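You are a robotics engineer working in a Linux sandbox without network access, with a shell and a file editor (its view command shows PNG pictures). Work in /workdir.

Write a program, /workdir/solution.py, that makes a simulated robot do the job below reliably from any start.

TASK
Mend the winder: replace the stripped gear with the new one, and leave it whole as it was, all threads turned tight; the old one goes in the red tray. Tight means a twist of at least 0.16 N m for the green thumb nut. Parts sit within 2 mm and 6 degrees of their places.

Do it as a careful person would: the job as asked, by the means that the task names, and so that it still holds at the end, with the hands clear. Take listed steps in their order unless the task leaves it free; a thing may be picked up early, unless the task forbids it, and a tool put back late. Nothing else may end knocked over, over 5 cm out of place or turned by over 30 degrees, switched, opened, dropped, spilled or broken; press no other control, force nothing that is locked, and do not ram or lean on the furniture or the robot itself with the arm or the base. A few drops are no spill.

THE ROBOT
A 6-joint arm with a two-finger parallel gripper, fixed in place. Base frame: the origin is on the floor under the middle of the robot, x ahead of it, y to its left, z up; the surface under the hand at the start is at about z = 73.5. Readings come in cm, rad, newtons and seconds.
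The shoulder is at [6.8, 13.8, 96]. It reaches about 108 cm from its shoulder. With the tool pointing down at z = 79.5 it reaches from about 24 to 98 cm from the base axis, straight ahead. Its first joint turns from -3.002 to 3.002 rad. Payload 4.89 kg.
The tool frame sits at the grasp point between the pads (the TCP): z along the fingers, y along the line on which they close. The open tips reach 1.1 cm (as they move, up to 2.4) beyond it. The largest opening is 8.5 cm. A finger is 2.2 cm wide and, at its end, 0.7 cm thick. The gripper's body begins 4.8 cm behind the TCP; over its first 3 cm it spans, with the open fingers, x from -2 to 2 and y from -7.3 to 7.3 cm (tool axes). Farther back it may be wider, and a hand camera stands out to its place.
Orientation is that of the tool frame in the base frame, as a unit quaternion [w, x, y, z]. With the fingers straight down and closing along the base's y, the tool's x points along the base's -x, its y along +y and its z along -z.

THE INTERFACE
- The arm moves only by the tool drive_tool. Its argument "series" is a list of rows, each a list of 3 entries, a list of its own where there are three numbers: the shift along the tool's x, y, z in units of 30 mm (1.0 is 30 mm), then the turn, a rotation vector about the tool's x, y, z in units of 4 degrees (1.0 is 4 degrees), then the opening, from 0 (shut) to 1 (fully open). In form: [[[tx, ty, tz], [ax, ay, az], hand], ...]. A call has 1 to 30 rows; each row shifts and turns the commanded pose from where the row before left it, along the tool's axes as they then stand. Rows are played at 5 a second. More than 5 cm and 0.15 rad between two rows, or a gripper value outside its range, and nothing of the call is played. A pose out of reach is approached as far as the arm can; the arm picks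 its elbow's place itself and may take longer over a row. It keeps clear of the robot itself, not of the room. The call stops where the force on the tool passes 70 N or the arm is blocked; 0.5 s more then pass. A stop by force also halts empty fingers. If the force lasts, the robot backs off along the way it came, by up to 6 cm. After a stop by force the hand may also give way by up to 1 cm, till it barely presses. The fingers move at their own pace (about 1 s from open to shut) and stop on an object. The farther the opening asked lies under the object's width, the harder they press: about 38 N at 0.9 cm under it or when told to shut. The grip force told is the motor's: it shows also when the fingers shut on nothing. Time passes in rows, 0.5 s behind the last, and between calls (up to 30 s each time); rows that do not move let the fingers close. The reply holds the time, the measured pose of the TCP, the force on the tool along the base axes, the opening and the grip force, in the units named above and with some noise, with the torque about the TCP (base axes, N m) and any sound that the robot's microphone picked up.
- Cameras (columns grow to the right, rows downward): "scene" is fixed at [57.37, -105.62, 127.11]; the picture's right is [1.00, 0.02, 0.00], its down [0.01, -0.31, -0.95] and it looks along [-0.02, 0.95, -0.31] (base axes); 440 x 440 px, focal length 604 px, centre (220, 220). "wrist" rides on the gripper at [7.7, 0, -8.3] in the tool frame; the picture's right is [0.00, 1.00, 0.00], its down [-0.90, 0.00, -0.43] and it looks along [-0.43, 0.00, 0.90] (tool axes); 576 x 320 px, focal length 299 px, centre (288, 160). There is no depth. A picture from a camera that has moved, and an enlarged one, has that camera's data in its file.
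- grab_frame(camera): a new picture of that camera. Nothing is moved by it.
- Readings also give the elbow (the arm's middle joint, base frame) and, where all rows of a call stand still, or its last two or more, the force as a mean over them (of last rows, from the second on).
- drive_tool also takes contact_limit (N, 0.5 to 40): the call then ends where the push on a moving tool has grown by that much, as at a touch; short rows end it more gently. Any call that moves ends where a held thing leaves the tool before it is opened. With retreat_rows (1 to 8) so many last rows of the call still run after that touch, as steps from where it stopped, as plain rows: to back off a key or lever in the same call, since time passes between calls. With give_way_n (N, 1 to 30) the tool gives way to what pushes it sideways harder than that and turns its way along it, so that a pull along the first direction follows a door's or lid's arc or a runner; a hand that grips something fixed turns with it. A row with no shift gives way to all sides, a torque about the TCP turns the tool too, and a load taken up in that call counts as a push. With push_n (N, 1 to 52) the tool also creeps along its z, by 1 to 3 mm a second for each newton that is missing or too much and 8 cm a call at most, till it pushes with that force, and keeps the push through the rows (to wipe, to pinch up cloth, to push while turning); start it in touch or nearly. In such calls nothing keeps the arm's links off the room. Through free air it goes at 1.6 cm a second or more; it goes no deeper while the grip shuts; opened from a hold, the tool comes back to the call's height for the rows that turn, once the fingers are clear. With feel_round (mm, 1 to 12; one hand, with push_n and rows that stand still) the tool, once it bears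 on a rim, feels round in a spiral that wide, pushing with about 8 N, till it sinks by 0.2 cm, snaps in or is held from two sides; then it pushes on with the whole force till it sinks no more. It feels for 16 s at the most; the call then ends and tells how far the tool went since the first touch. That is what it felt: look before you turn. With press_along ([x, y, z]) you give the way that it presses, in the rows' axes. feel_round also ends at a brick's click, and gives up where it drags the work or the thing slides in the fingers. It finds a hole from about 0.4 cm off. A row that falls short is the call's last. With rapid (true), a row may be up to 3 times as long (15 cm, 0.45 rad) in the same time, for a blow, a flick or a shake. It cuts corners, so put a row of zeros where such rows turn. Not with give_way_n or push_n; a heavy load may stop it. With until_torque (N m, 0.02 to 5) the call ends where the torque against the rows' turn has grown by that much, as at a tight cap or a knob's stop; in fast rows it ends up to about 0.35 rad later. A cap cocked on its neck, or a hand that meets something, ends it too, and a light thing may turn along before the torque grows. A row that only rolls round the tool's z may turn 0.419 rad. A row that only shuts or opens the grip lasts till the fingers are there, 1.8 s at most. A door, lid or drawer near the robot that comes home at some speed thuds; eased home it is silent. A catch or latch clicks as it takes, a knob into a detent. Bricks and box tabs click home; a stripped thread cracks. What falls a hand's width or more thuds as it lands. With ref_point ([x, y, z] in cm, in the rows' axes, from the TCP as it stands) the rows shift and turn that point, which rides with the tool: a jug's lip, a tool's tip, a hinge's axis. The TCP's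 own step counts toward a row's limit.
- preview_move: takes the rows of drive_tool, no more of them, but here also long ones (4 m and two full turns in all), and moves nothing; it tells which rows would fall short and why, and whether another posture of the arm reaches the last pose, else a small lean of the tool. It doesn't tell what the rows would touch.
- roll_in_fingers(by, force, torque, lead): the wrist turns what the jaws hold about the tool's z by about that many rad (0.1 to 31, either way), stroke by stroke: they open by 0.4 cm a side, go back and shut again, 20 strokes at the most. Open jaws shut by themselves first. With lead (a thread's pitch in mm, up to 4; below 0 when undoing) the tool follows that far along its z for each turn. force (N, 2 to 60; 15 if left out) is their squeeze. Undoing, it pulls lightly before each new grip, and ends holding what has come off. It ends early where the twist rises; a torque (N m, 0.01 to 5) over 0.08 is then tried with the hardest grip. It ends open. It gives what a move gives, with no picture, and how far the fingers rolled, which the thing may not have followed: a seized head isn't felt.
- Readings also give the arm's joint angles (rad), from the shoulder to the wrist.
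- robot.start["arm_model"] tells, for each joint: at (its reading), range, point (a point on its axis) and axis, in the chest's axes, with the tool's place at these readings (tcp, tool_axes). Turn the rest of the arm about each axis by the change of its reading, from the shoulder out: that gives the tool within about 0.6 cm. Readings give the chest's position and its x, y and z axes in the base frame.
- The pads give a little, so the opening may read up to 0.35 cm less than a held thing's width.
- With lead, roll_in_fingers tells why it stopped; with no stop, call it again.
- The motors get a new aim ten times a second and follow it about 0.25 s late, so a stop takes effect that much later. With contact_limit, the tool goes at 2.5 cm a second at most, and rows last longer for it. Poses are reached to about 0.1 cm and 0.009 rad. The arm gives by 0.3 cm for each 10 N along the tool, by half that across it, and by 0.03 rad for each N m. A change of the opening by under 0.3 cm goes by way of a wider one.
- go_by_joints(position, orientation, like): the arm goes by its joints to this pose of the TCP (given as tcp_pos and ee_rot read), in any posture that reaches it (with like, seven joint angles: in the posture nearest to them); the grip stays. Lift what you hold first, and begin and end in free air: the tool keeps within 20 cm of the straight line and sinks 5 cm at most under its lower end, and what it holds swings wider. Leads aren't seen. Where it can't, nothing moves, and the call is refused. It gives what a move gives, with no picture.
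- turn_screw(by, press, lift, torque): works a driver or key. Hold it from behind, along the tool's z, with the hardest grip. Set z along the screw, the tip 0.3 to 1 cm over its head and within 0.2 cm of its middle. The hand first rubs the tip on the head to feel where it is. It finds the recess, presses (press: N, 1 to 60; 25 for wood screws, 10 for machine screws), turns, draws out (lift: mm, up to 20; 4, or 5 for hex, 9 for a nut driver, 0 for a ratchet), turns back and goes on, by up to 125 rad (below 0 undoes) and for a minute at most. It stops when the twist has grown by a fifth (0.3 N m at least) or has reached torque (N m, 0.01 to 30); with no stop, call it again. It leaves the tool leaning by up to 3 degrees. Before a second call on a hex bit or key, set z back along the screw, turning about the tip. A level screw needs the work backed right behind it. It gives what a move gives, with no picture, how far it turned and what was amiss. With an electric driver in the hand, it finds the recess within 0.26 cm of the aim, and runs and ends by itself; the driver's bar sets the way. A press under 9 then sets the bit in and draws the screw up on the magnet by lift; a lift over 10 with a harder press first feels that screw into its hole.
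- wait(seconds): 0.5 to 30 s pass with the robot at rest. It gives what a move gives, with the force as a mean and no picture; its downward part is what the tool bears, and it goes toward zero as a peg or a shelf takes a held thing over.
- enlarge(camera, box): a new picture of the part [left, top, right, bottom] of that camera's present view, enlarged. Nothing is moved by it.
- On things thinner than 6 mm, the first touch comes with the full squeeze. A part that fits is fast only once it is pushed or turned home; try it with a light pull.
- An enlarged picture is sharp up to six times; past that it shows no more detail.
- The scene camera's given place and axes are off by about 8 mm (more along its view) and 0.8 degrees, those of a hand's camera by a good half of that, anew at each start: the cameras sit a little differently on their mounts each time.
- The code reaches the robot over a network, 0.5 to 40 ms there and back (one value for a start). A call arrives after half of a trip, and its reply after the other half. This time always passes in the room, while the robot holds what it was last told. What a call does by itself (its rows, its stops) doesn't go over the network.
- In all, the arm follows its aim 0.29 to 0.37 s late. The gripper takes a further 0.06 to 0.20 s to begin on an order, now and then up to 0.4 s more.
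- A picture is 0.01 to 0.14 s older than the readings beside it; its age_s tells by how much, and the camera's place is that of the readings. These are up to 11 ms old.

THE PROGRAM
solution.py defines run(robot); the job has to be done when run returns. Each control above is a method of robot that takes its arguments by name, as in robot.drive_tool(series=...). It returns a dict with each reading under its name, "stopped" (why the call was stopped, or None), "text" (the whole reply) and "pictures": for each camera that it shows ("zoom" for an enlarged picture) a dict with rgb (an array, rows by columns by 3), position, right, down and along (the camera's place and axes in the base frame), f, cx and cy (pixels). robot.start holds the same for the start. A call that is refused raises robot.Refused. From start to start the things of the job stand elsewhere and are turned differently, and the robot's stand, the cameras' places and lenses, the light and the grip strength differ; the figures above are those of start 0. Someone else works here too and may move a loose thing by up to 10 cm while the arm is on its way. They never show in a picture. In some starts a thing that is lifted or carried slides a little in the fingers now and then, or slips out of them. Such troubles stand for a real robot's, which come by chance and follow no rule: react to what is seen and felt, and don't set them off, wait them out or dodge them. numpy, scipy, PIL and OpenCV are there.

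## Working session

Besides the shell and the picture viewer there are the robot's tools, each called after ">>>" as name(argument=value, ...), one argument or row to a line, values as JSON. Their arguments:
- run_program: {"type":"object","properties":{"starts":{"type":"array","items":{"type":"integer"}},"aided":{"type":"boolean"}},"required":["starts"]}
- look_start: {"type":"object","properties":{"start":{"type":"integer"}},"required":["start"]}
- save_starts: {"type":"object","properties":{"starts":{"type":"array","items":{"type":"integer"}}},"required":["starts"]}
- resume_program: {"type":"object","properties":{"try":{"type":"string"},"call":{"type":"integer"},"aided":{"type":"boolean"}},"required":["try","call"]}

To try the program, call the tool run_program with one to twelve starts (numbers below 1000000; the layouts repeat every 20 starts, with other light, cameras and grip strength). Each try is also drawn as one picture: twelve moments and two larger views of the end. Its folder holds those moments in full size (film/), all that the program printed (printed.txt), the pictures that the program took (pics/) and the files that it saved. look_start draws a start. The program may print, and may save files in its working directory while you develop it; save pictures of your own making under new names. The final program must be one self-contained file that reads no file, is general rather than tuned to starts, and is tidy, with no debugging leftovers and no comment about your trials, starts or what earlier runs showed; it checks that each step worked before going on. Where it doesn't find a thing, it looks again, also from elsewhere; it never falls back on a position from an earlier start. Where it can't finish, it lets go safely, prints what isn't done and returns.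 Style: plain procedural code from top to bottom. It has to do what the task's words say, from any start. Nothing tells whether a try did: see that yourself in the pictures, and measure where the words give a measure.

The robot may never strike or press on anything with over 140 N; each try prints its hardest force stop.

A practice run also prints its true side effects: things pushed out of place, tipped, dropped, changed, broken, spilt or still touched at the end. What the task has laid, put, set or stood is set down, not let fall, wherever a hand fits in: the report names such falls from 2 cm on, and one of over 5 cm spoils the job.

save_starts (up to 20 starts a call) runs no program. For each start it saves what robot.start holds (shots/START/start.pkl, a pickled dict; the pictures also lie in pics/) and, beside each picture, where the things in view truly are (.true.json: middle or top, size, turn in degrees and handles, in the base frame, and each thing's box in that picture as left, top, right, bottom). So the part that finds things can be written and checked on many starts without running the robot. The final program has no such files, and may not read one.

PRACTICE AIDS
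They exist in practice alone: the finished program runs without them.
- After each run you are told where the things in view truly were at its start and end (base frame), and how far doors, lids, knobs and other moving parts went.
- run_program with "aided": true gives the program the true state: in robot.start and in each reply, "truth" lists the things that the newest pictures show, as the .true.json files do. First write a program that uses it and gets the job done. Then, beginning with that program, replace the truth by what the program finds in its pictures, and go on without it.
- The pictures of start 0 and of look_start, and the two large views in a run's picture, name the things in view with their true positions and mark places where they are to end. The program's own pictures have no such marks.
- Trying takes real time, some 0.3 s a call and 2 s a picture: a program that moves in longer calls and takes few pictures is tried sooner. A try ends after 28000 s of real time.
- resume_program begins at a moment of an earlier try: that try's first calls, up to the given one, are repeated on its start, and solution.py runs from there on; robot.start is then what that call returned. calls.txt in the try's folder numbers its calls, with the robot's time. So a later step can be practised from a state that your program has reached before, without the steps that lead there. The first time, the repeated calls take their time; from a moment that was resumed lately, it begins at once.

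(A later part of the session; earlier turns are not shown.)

```bash
cd /workdir && cat src/60_winder.py src/70_parts.py src/90_run.py
```

```text
# ---------------------------------------------------------------- the winder and the table

ON_TABLE = (0.3, 0.3, 1e-4, 1e-5, 1e-5, 0.1)


def fit_plate(picture, poses, grain):
    """The base plate's pose and its agreement; its rows of holes also fit a hole or two along."""
    freedom = (0.5, 0.5, 0.5, 0.01, 0.01, 0.05)
    place, axes = best_fit(picture, PLATE, poses, 1.8, grain, freedom)[0]
    return best_fit(picture, PLATE, [(place + k * axes[:, 0], axes) for k in range(-2, 3)], 0.1, 0.1, freedom)


def find_winder():
    """The rough pose of the base plate, with its origin on the table under the post."""
    set_opening(FULL_OPENING)
    go_to_height(max(tool()[0][2], now.table + SURVEY_HEIGHT))
    for distance, bearing in ((54, 0), (54, -0.6), (54, 0.6), (42, 0), (72, 0), (54, -1.2), (54, 1.2)):
        move((at_height(distance * heading(bearing), now.table + SURVEY_HEIGHT), tool_down(bearing)))
        spots = spots_of(take_picture(), "green", now.table + POST_TIP, (1.5, 16))
        for spot in sorted(spots, key=lambda spot: np.linalg.norm(spot[:2]))[:5]:
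            foot = at_height(spot, now.table)
            pose, score = fit_plate(take_picture(foot, 14), upright_poses(PLATE, foot, 0.035), 0.2)
            if score > 0.45:
                return pose[0], turn_z(yaw_of(pose[1]))
    raise Trouble("the winder was not found")


def solve_mount(views, plate):
    """The camera's mount and the plate's pose that suit all views; and each view's error in pixels."""
    def misfits(x):
        return [misfit(picture, pairs, nudged(plate, np.r_[x[6:9], 0, 0, x[9]]), x[:6]) for picture, pairs in views]

    x = least_squares(lambda x: np.concatenate(misfits(x) + [x[:3] / 0.75, x[3:6] / 0.015]),
                      np.zeros(10), loss="soft_l1", f_scale=0.67, x_scale="jac").x
    return x[:6], nudged(plate, np.r_[x[6:9], 0, 0, x[9]]), [np.median(abs(errors)) for errors in misfits(x)]


def calibrate(plate):
    """Fits the camera's mount and the plate's pose to views of the plate from all round."""
    middle = plate[0] + 3.6 * plate[1][:, 0]
    views = []
    for yaw, lean in ((0, 0), (-1.3, 0), (-2.5, 0), (-1.2, -0.3), (0, 0.25), (0.8, 0),
                      (-1.9, 0), (-0.6, 0.2), (0.4, -0.2), (-0.6, -0.2)):
        look_from(middle, now.front + yaw, 25, 25 * np.tan(0.3 + lean), lean)
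        picture = take_picture(middle, 11)
        pose, score = fit_plate(picture, [nudged(plate, np.r_[np.zeros(5), a]) for a in (-0.02, 0, 0.02)], 0.1)
        if score > 0.45:
            views.append((picture, edge_pairs(picture, PLATE, pose, 0.08)))
        if len(views) >= 6:
            mount, pose, errors = solve_mount(views, plate)
            if max(errors) < 1.2:
                now.mount = mount
                return pose
            del views[int(np.argmax(errors))]
    raise Trouble("the winder's base plate could not be measured")


def by_winder(along, across):
    """A point on the table, from the post: to the robot's right, and away from the robot."""
    return now.post + along * heading(now.front - np.pi / 2) + across * heading(now.front)


def survey():
    """A picture of the winder and the table round it."""
    look_from(now.post, now.front, SURVEY_HEIGHT + 7, 21)
    return take_picture()


def learn_table_colour(picture):
    """Balances the colours so that the table round the base plate has its usual tint."""
    around = np.array([by_winder(3 + 14 * np.cos(a), 8 * np.sin(a)) for a in np.linspace(0, 2 * np.pi, 60)])
    colour = np.median(sample(picture["smooth"], project(picture, around)[None])[0], axis=0) + 4
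    now.balance = np.array([0.88, 1.0, 1.11]) * colour[1] / colour


def free_spots(part, yaw):
    """Bare places on the table for this part, between the winder and the robot; the handiest first."""
    picture = survey()
    grain = 0.5
    along, across = np.meshgrid(np.arange(-32, 32, grain), np.arange(-26, 8, grain))
    points = by_winder(along[..., None], across[..., None])
    logs = np.log((sample(picture["smooth"], project(picture, points)) + 4) * now.balance / [0.88, 1.0, 1.11])
    steps = cv2.morphologyEx(logs.mean(2), cv2.MORPH_GRADIENT, np.ones((3, 3)))
    bare = in_sight(picture, points) & (np.ptp(logs, axis=2) < 0.16) & (steps < 0.14)
    bare &= logs.mean(2) > np.median(logs.mean(2)[bare]) - 0.45
    room = cv2.distanceTransform(np.pad(bare, 1).astype(np.uint8), cv2.DIST_L2, 5)[1:-1, 1:-1] * grain
    if part is CRANK:
        ends = np.array([np.sin(now.front - yaw), np.cos(now.front - yaw)]) * 4.5 / grain
        grid = np.dstack(np.indices(room.shape)[::-1]) + 0.5
        room = np.minimum.reduce([room, sample(room, grid + ends), sample(room, grid - ends)])
    else:
        room = room - max(part["radius"] - 2.0, 0)
    distance = np.hypot(along, across)
    cost = distance + 4 * np.maximum(6.0 - room, 0)
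    cost[(room < 3.5) | (distance < 11.5) | (across > -1) | (np.linalg.norm(points[..., :2], axis=2) < 38)] = np.inf
    spots = []
    while np.isfinite(cost).any() and len(spots) < 3:
        spots.append(points[np.unravel_index(cost.argmin(), cost.shape)])
        cost[np.linalg.norm(points - spots[-1], axis=2) < 7] = np.inf
    if not spots:
        raise Trouble(f"there is no room on the table for the {part['name']}")
    return spots


def fit_on_table(shape, spot, reach):
    """The pose of the shape standing near the spot, from an enlarged picture; None if it is not there."""
    foot = at_height(spot, now.table)
    picture = take_picture(foot + UP * shape["height"] / 2, 0.8 * shape["radius"] + reach + 0.8)
    grain = 0.1 if shape["radius"] < 4 else 0.2
    pose, score = best_fit(picture, shape, upright_poses(shape, foot, 1.2 * grain / shape["radius"]), reach, grain, ON_TABLE)
    return pose if score > 0.4 and shows_colour(picture, shape, pose) else None


def find_on_table(shape):
    """Looks for the thing where it was last seen, then farther and farther round the winder."""
    last = now.places.get(shape["name"])
    views = [] if last is None else [(last[0], 0, 33, 12)]
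    views += [(by_winder(along, across), yaw, SURVEY_HEIGHT + 7, 21) for along, across, yaw in (
        (0, 0, 0), (20, -6, -0.5), (-15, -6, 0.3), (5, -14, 0), (25, 0, -1.2))]
    near = now.post if last is None else last[0]
    area = np.pi * shape["radius"] ** 2 if shape is not CRANK else 22.0
    for point, yaw, height, back in views:
        look_from(point, now.front + yaw, height, back)
        spots = spots_of(take_picture(), shape["colour"], now.table + shape["height"] / 2, (0.2 * area, 2.6 * area))
        for spot in sorted(spots, key=lambda spot: np.linalg.norm((spot - near)[:2]))[:4]:
            pose = fit_on_table(shape, spot, 1.0 + 0.25 * shape["radius"])
            if pose is not None:
                now.places[shape["name"]] = pose
                return pose
    raise Trouble(f"the {shape['name']} was not found")


# ---------------------------------------------------------------- handling the parts

IN_FINGERS = (0.15, 0.15, 0.15, 0.02, 0.02, 0.1)


def seat_of(part):
    return now.post + part["seat"] * UP, turn_z(now.key)


def fit_on_post(part, picture=None):
    """The part's pose on the post, measured, and its agreement with the picture."""
    seat = seat_of(part)
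    if picture is None:
        look_from(now.post, now.front, 25, 10)
        picture = take_picture(seat[0] + UP * part["height"] / 2, 0.7 * part["radius"] + 1.5)
    poses = upright_poses(part, seat[0], 0.1 / part["radius"])
    pose, score = best_fit(picture, part, poses, 0.9, 0.08, (0.02, 0.02, 0.3, 0.01, 0.01, 0.1))
    return pose, score if shows_colour(picture, part, pose) else 0.0


def holding(part):
    return abs(now.reply["opening"] - part["width"]) < 0.4 and now.reply["finger_force"] > 8


def held_pose():
    return compose(tool(), now.grip)


def over_seat(part):
    return held_pose()[0][2] - seat_of(part)[0][2]


def tool_for(pose):
    """The tool's pose that brings the held part to this pose."""
    return compose(pose, inverse(now.grip))


def grasp_of(part, pose, lean=0.0):
    """The tool's pose for gripping the part, with the camera on the side of the robot."""
    yaw = now.front
    if part is CRANK:
        yaw = now.front - np.pi / 4 + wrap(yaw_of(pose[1]) - now.front + np.pi / 4, np.pi)
    if lean:
        yaw = np.arctan2(pose[0][1], pose[0][0])
    axes = tool_down(yaw) @ turn([0, -lean, 0])
    tips = pose[0] + UP * (part["tips"] + 0.6 * np.sin(lean))
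    return tips - axes @ [0.5 if lean else 0.0, 0, tip_reach(part["width"])], axes


def close_on(part, pose, grasp):
    """Lowers the open fingers round the part and shuts them; tells whether they hold it."""
    if not move((grasp[0] + 0.15 * UP, grasp[1]), 0.4, contact_limit=6):
        return False
    settle(grasp)
    set_opening(part["width"] - 1.2)
    place, axes = compose(inverse(tool()), pose)
    now.grip = place * [1, 0, 1], axes
    now.held = part
    return holding(part)


def let_go():
    """Opens the fingers a little and rises clear."""
    set_opening(now.reply["opening"] + 1.6)
    now.held = None
    go_to_height(max(tool()[0][2] + 2, now.table + CLEAR_HEIGHT), 1.5)


def look_at_held(part):
    """Measures how the part sits in the fingers; tells whether it is there and well held."""
    if not holding(part):
        return False
    picture = take_picture(held_pose()[0] + UP * part["height"] / 2, 0.6 * part["radius"] + 2.0)
    place, axes = compose(picture["tool"], now.grip)
    twist = min(0.5, part["period"] / 2)
    poses = [(place, axes @ turn_z(a)) for a in np.arange(-twist, twist, 0.08 / part["radius"])]
    fit, score = best_fit(picture, part, poses, 0.36, 0.06, IN_FINGERS)
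    if score < 0.5:
        pads = picture["tool"][0] + picture["tool"][1][:, 2] * 1.5
        swings = [turn(picture["tool"][1][:, 1] * a) for a in np.arange(-0.32, 0.33, 0.08)]
        poses = [(pads + R @ (place - pads) - drop * UP, R @ axes)
                 for R in swings for drop in (0, 0.5) for place, axes in poses[::2]]
        fit, score = max((fit, score), best_fit(picture, part, poses, 0.7, 0.1, IN_FINGERS), key=lambda entry: entry[1])
    if score < 0.35:
        return False
    now.grip = compose(inverse(picture["tool"]), fit)
    return True


def lift(part):
    """Raises the held part until it is clear of the post's tip; tells whether it came along."""
    rise = now.table + POST_TIP + 1.5 - held_pose()[0][2]
    go_to_height(tool()[0][2] + rise, 0.5, contact_limit=20)
    return holding(part) and held_pose()[0][2] > now.table + POST_TIP + 0.7


def pick_from_table(part):
    """Finds the part, grips it and lifts it; tells whether that worked."""
    set_opening(FULL_OPENING)
    pose = find_on_table(part)
    lean = next((a for a in (0, 0.25, 0.35, 0.45, 0.55, 0.65) if in_reach(grasp_of(part, pose, a))), None)
    if lean is None:
        raise Trouble(f"the {part['name']} is out of reach")
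    set_opening(part["width"] + 2.0)
    hover = (part["height"] - part["tips"] + 1.2) * UP
    grasp = grasp_of(part, pose, lean)
    if not travel((grasp[0] + hover, grasp[1])):
        return False
    picture = take_picture(pose[0] + UP * part["height"] / 2, 0.6 * part["radius"] + 2.0)
    poses = [nudged(pose, np.r_[np.zeros(5), a]) for a in (-0.06, -0.03, 0, 0.03, 0.06)]
    pose, score = best_fit(picture, part, poses, 0.5, 0.06, ON_TABLE)
    if score < 0.4:
        return False
    now.places[part["name"]] = pose
    grasp = grasp_of(part, pose, lean)
    settle((grasp[0] + hover, grasp[1]), 0.12)
    if not (close_on(part, pose, grasp) and lift(part)):
        let_go()
        return False
    if lean:
        set_aside(part)
    return not lean


def pick_from_post(part):
    """Grips the part on the post and draws it off; tells whether that worked."""
    pose = seat_of(part)
    grasp = grasp_of(part, pose)
    set_opening(part["width"] + 2.0)
    above = at_height(grasp[0], now.table + POST_TIP + 4.0), grasp[1]
    travel(above)
    settle(above, 0.12)
    if close_on(part, pose, grasp) and lift(part):
        return True
    let_go()
    return False


def set_down(part, pose):
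    """Carries the held part over the pose and lowers it till it stands; tells whether it did so there."""
    goal = tool_for(pose)
    travel((goal[0] + 1.0 * UP, goal[1]), 2.0)
    if holding(part) and tool()[0][2] < goal[0][2] + 1.4:
        move((goal[0] - 0.6 * UP, goal[1]), 0.08, contact_limit=4)
    if holding(part) and held_pose()[0][2] > pose[0][2] + 1.0:
        return False
    now.places[part["name"]] = held_pose()[0], pose[1]
    let_go()
    return True


def set_aside(part, spots=None):
    """Stands the held part on a free place of the table."""
    for spot in spots or free_spots(part, now.key):
        yaw = yaw_of(held_pose()[1]) + (0 if part is CRANK else now.front - tool_yaw(tool()[1]))
        if set_down(part, (spot, turn_z(yaw))):
            return
    raise Trouble(f"the {part['name']} could not be set down")


def bring_over_post(part, yaw):
    """Holds the part upright just over the post's tip; tells whether it is still well held."""
    pose = now.post + (POST_TIP + 0.8) * UP, turn_z(yaw)
    move(tool_for((pose[0] + 0.7 * UP, pose[1])), 2.0)
    for _ in range(4):
        before = now.grip
        if not look_at_held(part):
            return False
        moved = np.linalg.norm(before[0] - now.grip[0]) + 2 * np.linalg.norm(turn_between(before[1], now.grip[1]))
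        settle(tool_for(pose), 0.04)
        if moved < 0.12:
            break
    return True


def slide_onto_post(part):
    """Lowers the held part down the post, feeling past what catches; tells whether it got to its seat."""
    yaw = yaw_of(held_pose()[1])
    yaw += wrap(now.key - yaw, part["period"])
    if not bring_over_post(part, yaw):
        return False
    for twist in (0, 0, 0.05, -0.1, 0.15, -0.2):
        place, axes = held_pose()
        if twist:
            move(tool_for((place + 0.15 * UP, turn_z(twist) @ axes)), 0.1)
        go_to_height(tool()[0][2] - over_seat(part) - 0.3, 0.2, contact_limit=5)
        if holding(part) and over_seat(part) > 0.3:
            drive([row()] * 10, push_n=8, feel_round=3)
        if not holding(part) or over_seat(part) < 0.3:
            break
    return holding(part) and over_seat(part) < 0.3


def unscrew_nut():
    pose = seat_of(NUT)
    grasp = grasp_of(NUT, pose)
    set_opening(NUT["width"] + 1.6)
    travel((grasp[0] + 3 * UP, grasp[1]))
    settle((grasp[0] + 3 * UP, grasp[1]), 0.12)
    if not close_on(NUT, pose, grasp):
        raise Trouble("the thumb nut could not be gripped")
    for _ in range(8):
        now.reply = now.robot.roll_in_fingers(by=-31, force=30, lead=-PITCH_MM)
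        if holding(NUT):
            return
    raise Trouble("the thumb nut did not come off")


def screw_on_nut():
    if not bring_over_post(NUT, yaw_of(held_pose()[1])):
        return False
    move(tool_for((now.post + (POST_TIP - 0.5) * UP, turn_z(yaw_of(held_pose()[1])))), 0.08, contact_limit=4)
    drive([row()] * 6, push_n=4)
    for _ in range(6):
        now.reply = now.robot.roll_in_fingers(by=31, force=20, torque=NUT_TORQUE, lead=PITCH_MM)
        if now.reply["stopped"]:
            break
    let_go()
    return True


# ---------------------------------------------------------------- the job

def measure_winder():
    plate = find_winder()
    bearing = np.arctan2(plate[0][1], plate[0][0])
    now.front = bearing + wrap(yaw_of(plate[1]) + np.pi / 2 - bearing, np.pi)
    plate = calibrate(plate)
    now.post, now.table, now.key = plate[0], plate[0][2], yaw_of(plate[1])
    learn_table_colour(survey())


def sits_on_post(part):
    """Whether the part is seen on the post at its own height."""
    set_opening(FULL_OPENING)
    pose, score = fit_on_post(part)
    return score > 0.35 and abs(pose[0][2] - seat_of(part)[0][2]) < 0.25


def take_off_nut():
    spots = free_spots(NUT, now.key)
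    unscrew_nut()
    go_to_height(tool()[0][2] + 2, 0.5)
    move((tool()[0], tool_down(now.front)))
    set_aside(NUT, spots)


def take_off(part):
    for _ in range(5):
        spots = free_spots(part, now.key)
        if pick_from_post(part):
            look_at_held(part)
            set_aside(part, spots)
        if not sits_on_post(part):
            return
    raise Trouble(f"the {part['name']} did not come off")


def put_in_tray():
    for _ in range(5):
        set_opening(FULL_OPENING)
        tray = find_on_table(TRAY)
        if pick_from_post(OLD_GEAR):
            look_at_held(OLD_GEAR)
            set_down(OLD_GEAR, (tray[0] + 0.4 * UP, turn_z(now.key)))
        if not sits_on_post(OLD_GEAR):
            return
    raise Trouble("the stripped gear did not come off")


def put_on(part):
    for _ in range(6):
        if not pick_from_table(part):
            continue
        if part is NUT:
            screw_on_nut()
        elif slide_onto_post(part):
            let_go()
        elif holding(part):
            raise Trouble("stuck")
        if sits_on_post(part):
            return
    raise Trouble(f"the {part['name']} did not go on")


def run(robot):
    now.__dict__.update(robot=robot, reply=robot.start, hand=1.0, held=None, mount=np.zeros(6),
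                        balance=np.ones(3), table=TABLE_ABOUT, places={})
    measure_winder()
    take_off_nut()
    take_off(CRANK)
    take_off(DRUM)
    put_in_tray()
    for part in (NEW_GEAR, DRUM, CRANK, NUT):
        put_on(part)
```

```bash
cd /workdir && cat debug.py lg.sh ov.py x/base.py x/e.py; ls runs x v
```

```text
# ================= development logging
import pickle as _pk, time as _time
from PIL import Image as _Im
np.set_printoptions(precision=2, suppress=True, linewidth=200)
_D = SimpleNamespace(n=0, depth=0, truth={}, seen={})
def _fmt(v):
    if isinstance(v, dict): return v.get('name', 'pic')
    if isinstance(v, tuple) and len(v) == 2 and isinstance(v[1], np.ndarray) and v[1].shape == (3, 3):
        return '<%s y%.1f t%.1f>' % (np.round(v[0], 2), np.degrees(yaw_of(v[1])), np.degrees(min(tilt_of(v[1]), np.pi - tilt_of(v[1]))))
    if isinstance(v, (tuple, list)): return '(' + ' '.join(_fmt(x) for x in v[:4]) + ')'
    if isinstance(v, float): return '%.2f' % v
    return str(v)
_LOG = open('log.txt', 'w', buffering=1)
def _log(*a): print('  ' * _D.depth + ' '.join(str(x) for x in a), file=_LOG)
def _trace(name):
    f = globals()[name]
    def g(*a, **k):
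        _log('>', name, _fmt(a), 't=%s call=%d' % (now.reply['clock'], _D.calls)); _D.depth += 1
        if _D.depth <= 2: _pk.dump({q: v for q, v in now.__dict__.items() if q != 'robot' and q != 'reply'}, open('state%03d.pkl' % _D.calls, 'wb'))
        try: r = f(*a, **k)
        finally: _D.depth -= 1
        _log('<', name, _fmt(r)); return r
    globals()[name] = g
_TN = {'thumb nut': 'green thumb nut', 'crank': 'hand crank', 'drum': 'string drum'}
_bf = best_fit
def best_fit(picture, shape, poses, *a, **k):
    t = _time.time(); r = _bf(picture, shape, poses, *a, **k); _D.n += 1
    tr = _D.truth.get(_TN.get(shape['name'], shape['name']))
    _log('fit%03d' % _D.n, shape['name'], _fmt(r[0]), 'score %.2f' % r[1], '%.1fs' % (_time.time() - t),
         'TRUE %s foot %s y%s t%s' % (tr['centre'][:2], tr['foot_top_z'][0], tr['yaw'], tr['tilt']) if tr else '')
    _pk.dump(dict(picture={q: v for q, v in picture.items() if q not in ('smooth', 'field')}, name=shape['name'], poses=poses, a=a, k=k,
                  result=r, mount=now.mount, balance=now.balance, truth=tr), open('fit%03d.pkl' % _D.n, 'wb'))
    return r
def _watch(r):
    w, x, y, z = r['ee_rot']; T = np.array(r['tcp_pos']), Rotation.from_quat([x, y, z, w]).as_matrix()
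    for t in r.get('truth', []):
        if 'centre' not in t or 'yaw' not in t: continue
        c = np.array(t['centre'], float); near = now.held is not None and _TN.get(now.held['name'], now.held['name']) == t['name'] and np.linalg.norm(c - T[0]) < 5 and r['finger_force'] > 8
        v = (near, T[1].T @ (c - T[0]) if near else c, wrap(np.radians(t['yaw']) - (tool_yaw(T[1]) if near else 0)), t.get('tilt', 0), c)
        o = _D.seen.get(t['name'])
        if o is not None and (o[0] and not near and np.linalg.norm(o[4] - c) > 0.5 or o[0] == near and (np.linalg.norm(o[1] - v[1]) > 0.2 or abs(wrap(o[2] - v[2])) > 0.05 or abs(o[3] - v[3]) > 1.5)):
            _log('!!#%d' % _D.calls, t['name'], 'in hand' if near else 'MOVED', o[1], '->', v[1], 'yaw %.0f->%.0f' % (np.degrees(o[2]), np.degrees(v[2])), 'tilt', o[3], v[3])
        _D.seen[t['name']] = v
class _Spy:
    def __init__(s, r): s.r = r; s.start = r.start; s.Refused = r.Refused
    def __getattr__(s, name):
        def call(**k):
            r = getattr(s.r, name)(**k); _D.calls += 1
            if name in ('grab_frame', 'enlarge'): _D.truth = {t['name']: t for t in r.get('truth', []) if 'centre' in t}
            if 'tcp_pos' in r: _watch(r)
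            if 'tcp_pos' in r:
                extra = [l for l in r['text'].split('\n') if l.split(':')[0] not in ('clock', 'tcp_pos', 'ee_rot', 'wrist_force', 'wrist_torque', 'opening', 'finger_force', 'joint angles', 'elbow', 'chest position', 'chest axes', "joints allow a turn about the tool's z of", 'mean force')]
                opts = {q: v for q, v in k.items() if q != 'series'}
                if extra or opts or np.linalg.norm(r['wrist_force']) > 4:
                    _log('#%d' % _D.calls, name, opts, r['tcp_pos'], 'F', r.get('mean force', r['wrist_force']), 'T', r['wrist_torque'], 'open', r['opening'], r['finger_force'], [e[:110] for e in extra])
            return r
        return call
for _n in TRACE:
    if _n in globals(): _trace(_n)
_run = run
def run(robot):
    _D.calls = 0; t = _time.time()
    try: _run(_Spy(robot))
    finally:
        print('mount', now.mount[:3], np.degrees(now.mount[3:]), 'post', getattr(now, 'post', None), 'real s', round(_time.time() - t))
#!/bin/bash
# condensed log
grep -vE "^\s*(<|> (close_on|lift|look_at_held|fit_on_post|sits_on_post|bring_over_post|free_spots|find_on_table|calibrate|find_winder))" $( [ -f $1/log.txt ] && echo $1/log.txt || echo $1/printed.txt ) | grep -v "fit0.. winder" | sed -E "s/drive_tool //; s/'stopped in row ([0-9]+): the force on the tool changed[^']*'/TOUCH\1/; s/contact_limit/cl/; s/the tool went since the first touch/went/; s/: it sank and bears again[^']*/ SANK/; s/ T \[[^]]*\]//; s/  +/ /g" | cut -c1-170
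import sys,runpy,pickle,numpy as np,cv2
from PIL import Image
np.set_printoptions(precision=3,suppress=True,linewidth=170)
exec(open('/workdir/clean.py').read())
SH={s['name']:s for s in list(globals().values()) if isinstance(s,dict) and 'edges' in s}
def loadfit(f):
    d=pickle.load(open(f,'rb'));p=d['picture'];now.mount=d['mount'];now.balance=d['balance']
    p['smooth']=cv2.GaussianBlur(p['rgb'].astype('f4'),(0,0),0.9);p['field']=edge_field(p);return d
def overlay(p,items,k=1.0,text=''):
    im=cv2.resize(p['rgb'],None,fx=k,fy=k,interpolation=cv2.INTER_CUBIC)
    for sh,pose in items:
        e=visible_edges(p,sh,pose)
        if len(e):
            for u,v in drawn(p,e,pose)[0]: cv2.circle(im,(int((u*k-.5)*16),int((v*k-.5)*16)),10,(255,255,0),-1,cv2.LINE_AA,4)
    cv2.putText(im,text,(3,12),0,0.45,(255,60,60),1); return im
def sheet(ims,cols,out='/workdir/v/a.png'):
    ims=list(ims)+[ims[0]*0]*(-len(ims)%cols)
    Image.fromarray(np.vstack([np.hstack(ims[i:i+cols]) for i in range(0,len(ims),cols)])).save(out)
if __name__=='__main__':
    ims=[]
    for f in sys.argv[3:]:
        d=loadfit(f);ims.append(overlay(d['picture'],[(SH[d['name']],d['result'][0])],float(sys.argv[2]),f.replace('runs/','')+' %.2f'%d['result'][1]))
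    sheet(ims,int(sys.argv[1]))

import glob as _glob
def _state(robot, folder, call):
    f = [g for g in sorted(_glob.glob('/workdir/runs/%s/state*.pkl' % folder)) if int(g[-7:-4]) <= call][-1]
    d = _pk.load(open(f, 'rb'))
    SH = {s['name']: s for s in list(globals().values()) if isinstance(s, dict) and 'edges' in s and 'name' in s}
    if d.get('held'): d['held'] = SH[d['held']['name']]
    if 'stack' in d: d['stack'] = [SH[p['name']] if isinstance(p, dict) else p for p in d['stack']]
    now.__dict__.update(d, robot=robot, reply=robot.start); _D.calls = call
def show(tag):
    r=now.reply; print(tag, r['clock'], r['tcp_pos'], 'yaw %.1f' % np.degrees(tool_yaw(tool()[1])), 'F', r.get('mean force', r['wrist_force']), r['wrist_torque'], r['opening'], r['stopped'])
def truth(name):
    return [(t['centre'], t['yaw'], t['tilt']) for t in now.reply.get('truth', []) if t['name'] == name and 'centre' in t]

import glob as _glob
def _state(robot, folder, call):
    f = [g for g in sorted(_glob.glob('/workdir/runs/%s/state*.pkl' % folder)) if int(g[-7:-4]) <= call][-1]
    d = _pk.load(open(f, 'rb'))
    SH = {s['name']: s for s in list(globals().values()) if isinstance(s, dict) and 'edges' in s and 'name' in s}
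    if d.get('held'): d['held'] = SH[d['held']['name']]
    if 'stack' in d: d['stack'] = [SH[p['name']] if isinstance(p, dict) else p for p in d['stack']]
    now.__dict__.update(d, robot=robot, reply=robot.start); _D.calls = call
def show(tag):
    r=now.reply; print(tag, r['clock'], r['tcp_pos'], 'yaw %.1f' % np.degrees(tool_yaw(tool()[1])), 'F', r.get('mean force', r['wrist_force']), r['wrist_torque'], r['opening'], r['stopped'])
def truth(name):
    return [(t['centre'], t['yaw'], t['tilt']) for t in now.reply.get('truth', []) if t['name'] == name and 'centre' in t]
def _run(robot):
    _state(robot, '011_start0', 282)
    set_opening(4.2)
    grasp = grasp_of(NUT, seat_of(NUT))
    travel((grasp[0] + 3 * UP, grasp[1])); settle(grasp); set_opening(0); take_picture()
    y0 = tool_yaw(tool()[1])
    for sign in (1, -1):
        for k in range(12 if sign > 0 else 22):
            drive([row(rotation=(0, 0, 0.012 * sign)), row(), row()])
            print('%.1f' % np.degrees(tool_yaw(tool()[1]) - y0), now.reply['wrist_torque'][2], truth('green thumb nut')[0][1], truth('hand crank')[0][1], now.reply['stopped'] or '', end=' | ')
        print()
runs:
002_start0
003_start0
004_start0
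005_start0
006_start0
007_start0
008_start0
009_start0
010_start0
011_start0
011_start1
011_start2
011_start3
012_start10
012_start11
012_start12
012_start13
012_start14
012_start15
012_start4
012_start5
012_start6
012_start7
012_start8
012_start9
013_start0

v:
1.txt
2.txt
a.png
b.png
scenes0.png
scenes1.png
wrists0.png
wrists1.png

x:
base.py
e.py
e1.py
```

```bash
cd /workdir && ./lg.sh runs/012_start11 | tail -50; cat runs/013_start0/printed.txt | head -20; ls runs/012_start11 | head -80
```

```text
 #254 {'cl': 12} [58.96, -16.01, 78.51] F [0.01, -0.15, -0.57] open 4.64 0.0 []
 fit029 thumb nut <[ 58.94 -16.05 73.55] y13.8 t0.0> score 0.83 0.3s TRUE [59.0, -16.0] foot 73.5 y-45.0 t0
 #257 {'cl': 6} [58.94, -16.0, 76.43] F [-0.01, -0.05, -0.06] open 4.64 0.1 []
 #262 {'cl': 20} [58.87, -15.98, 88.23] F [0.07, -0.29, -0.14] open 2.6 46.0 []
 > screw_on_nut () t=651.0 call=262
 fit030 thumb nut <[66.96 -7.85 85.49] y14.0 t0.5> score 0.83 0.4s TRUE [67.0, -7.8] foot 85.5 y-45.0 t0
 !!#265 hand crank in hand [-0.17 0.46 4.61] -> [-0.03 0.58 3.94] yaw -90->-90 tilt 0 0
 !!#268 hand crank in hand [-0.12 0.56 3.97] -> [0.01 0.59 3.11] yaw -89->-89 tilt 0 0
 #268 {'cl': 4} [67.13, -7.88, 86.71] F [0.1, 0.9, 0.7] open 2.6 45.5 [TOUCH15]
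 #269 {'push_n': 4} [67.14, -7.88, 86.71] F [-0.39, 0.34, 3.75] open 2.6 46.1 []
 !!#270 hand crank in hand [0.02 0.59 3.11] -> [0.31 0.22 2.79] yaw -89->-47 tilt 0 0
 !!#270 green thumb nut MOVED [-0.12 0.02 2.01] -> [ 49. -43.6 1.3] yaw -90->94 tilt 0 90
 #270 roll_in_fingers {'by': 31, 'force': 20, 'torque': 0.25, 'lead': 1.25} [67.05, -7.87, 86.39] F [-0.02, 0.1, -0.05] open 0.0 37.2 ['heard: thud, thud', 'fingers rolle
 fit031 thumb nut <[66.42 -8.62 82.9 ] y5.1 t4.4> score 0.26 0.3s TRUE [49.0, -43.6] foot -0.5 y94.0 t90
 > pick_from_table (thumb nut) t=694.5 call=278
 fit032 thumb nut <[96.97 0.37 73.55] y22.0 t0.0> score 0.51 0.3s TRUE [49.0, -43.6] foot -0.5 y94.0 t90
 !!#290 winder leaflet MOVED [89.1 10.2 86.8] -> [91.1 11.4 86.8] yaw -43->-39 tilt 0 0
 !!#290 wheelset MOVED [114.3 -42.5 76.7] -> [108.1 -36.3 76.7] yaw -45->-45 tilt 2 2
 !!#291 winder leaflet MOVED [91.1 11.4 86.8] -> [91.4 12.1 86.8] yaw -39->-39 tilt 0 0
 #291 {'cl': 12} [96.73, 0.25, 86.47] F [-3.4, -1.8, 2.0] open 4.67 0.1 [TOUCH5]
 > pick_from_table (thumb nut) t=708.9 call=291
 !!#292 winder leaflet MOVED [91.4 12.1 86.8] -> [92.2 14.4 86.8] yaw -39->-45 tilt 0 0
 fit033 thumb nut <[96.25 4.38 73.55] y8.5 t0.0> score 0.42 0.3s TRUE [49.0, -43.6] foot -0.5 y94.0 t90
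 #304 {'cl': 12} [96.17, 4.3, 87.23] F [-3.1, -1.7, 0.7] open 4.65 0.2 [TOUCH4]
 > pick_from_table (thumb nut) t=722.7 call=304
 fit034 thumb nut <[96.38 3.63 73.55] y11.0 t0.0> score 0.40 0.4s TRUE [49.0, -43.6] foot -0.5 y94.0 t90
 #317 {'cl': 12} [96.38, 3.35, 86.38] F [-2.9, -3.2, -0.3] open 4.64 0.2 [TOUCH5]
 > pick_from_table (thumb nut) t=735.7 call=317
 fit035 thumb nut <[96.29 3.77 73.55] y9.4 t0.0> score 0.40 0.4s TRUE [49.0, -43.6] foot -0.5 y94.0 t90
 #330 {'cl': 12} [96.13, 3.69, 86.44] F [-2.1, -2.9, 1.2] open 4.66 0.1 [TOUCH5]
 > pick_from_table (thumb nut) t=748.6 call=330
 fit036 thumb nut <[96.32 3.71 73.55] y11.1 t0.0> score 0.41 0.3s TRUE [49.0, -43.6] foot -0.5 y94.0 t90
 #343 {'cl': 12} [96.34, 3.52, 86.51] F [-2.3, -2.1, 0.4] open 4.64 0.1 [TOUCH5]
mount [ 0.05 0.03 -0.04] [-0.09 -0.15 0.75] post [67.08 -7.88 73.55] real s 650
Traceback (most recent call last):
 File "solution.py", line 993, in run
 try: _run(_Spy(robot))
 ~~~~^^^^^^^^^^^^^
 File "solution.py", line 927, in run
 put_on(part)
 ~~~~~~^^^^^^
 File "solution.py", line 950, in g
 try: r = f(*a, **k)
 ~^^^^^^^^^
 File "solution.py", line 915, in put_on
 raise Trouble(f"the {part['name']} did not go on")
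-0.5 0.04 67.0 -46.0  | -1.3 0.01 66.0 -46.0  | -1.9 0.03 66.0 -46.0  | -2.6 -0.02 65.0 -46.0  | -3.2 0.06 65.0 -46.0  | -4.2 0.04 63.0 -46.0  | -4.7 0.06 63.0 -46.0  | -5.3 0.01 62.0 -46.0  | -6.1 -0.01 61.0 -46.0  | -6.6 0.02 61.0 -46.0  | -7.6 0.03 59.0 -46.0  | -8.0 0.02 59.0 -46.0  | 
-7.6 -0.01 59.0 -46.0  | -6.9 -0.02 60.0 -46.0  | -6.3 -0.01 61.0 -46.0  | -5.6 -0.02 61.0 -46.0  | -4.7 -0.04 62.0 -46.0  | -4.3 -0.01 62.0 -46.0  | -3.3 -0.01 63.0 -46.0  | -2.8 0.05 64.0 -46.0  | -2.3 -0.05 64.0 -46.0  | -1.4 0.01 65.0 -46.0  | -1.0 0.02 65.0 -46.0  | 0.1 0.0 66.0 -46.0  | 0.6 -0.02 66.0 -46.0  | 1.4 0.01 67.0 -46.0  | 1.9 -0.02 67.0 -46.0  | 2.8 0.0 68.0 -46.0  | 3.3 -0.03 69.0 -46.0  | 4.3 0.01 70.0 -46.0  | 4.7 -0.02 70.0 -46.0  | 5.6 -0.02 71.0 -46.0  | 6.2 -0.04 72.0 -46.0  | 6.9 -0.01 72.0 -46.0  | 
mount [ 0.11 -0.22 -0.64] [0.01 0.58 0.04] post [56.44  2.67 73.56] real s 152
calls.txt
film
film.png
fit001.pkl
fit002.pkl
fit003.pkl
fit004.pkl
fit005.pkl
fit006.pkl
fit007.pkl
fit008.pkl
fit009.pkl
fit010.pkl
fit011.pkl
fit012.pkl
fit013.pkl
fit014.pkl
fit015.pkl
fit016.pkl
fit017.pkl
fit018.pkl
fit019.pkl
fit020.pkl
fit021.pkl
fit022.pkl
fit023.pkl
fit024.pkl
fit025.pkl
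fit026.pkl
fit027.pkl
fit028.pkl
fit029.pkl
fit030.pkl
fit031.pkl
fit032.pkl
fit033.pkl
fit034.pkl
fit035.pkl
fit036.pkl
pics
printed.txt
solution.py
state000.pkl
state004.pkl
state027.pkl
state030.pkl
state045.pkl
state051.pkl
state054.pkl
state067.pkl
state068.pkl
state075.pkl
state080.pkl
state083.pkl
state097.pkl
state098.pkl
state105.pkl
state110.pkl
state114.pkl
state126.pkl
state127.pkl
state133.pkl
state138.pkl
state156.pkl
state168.pkl
state173.pkl
state192.pkl
state204.pkl
state209.pkl
state227.pkl
state240.pkl
state245.pkl
state262.pkl
state273.pkl
state278.pkl
state291.pkl
state304.pkl
state317.pkl
state330.pkl
```

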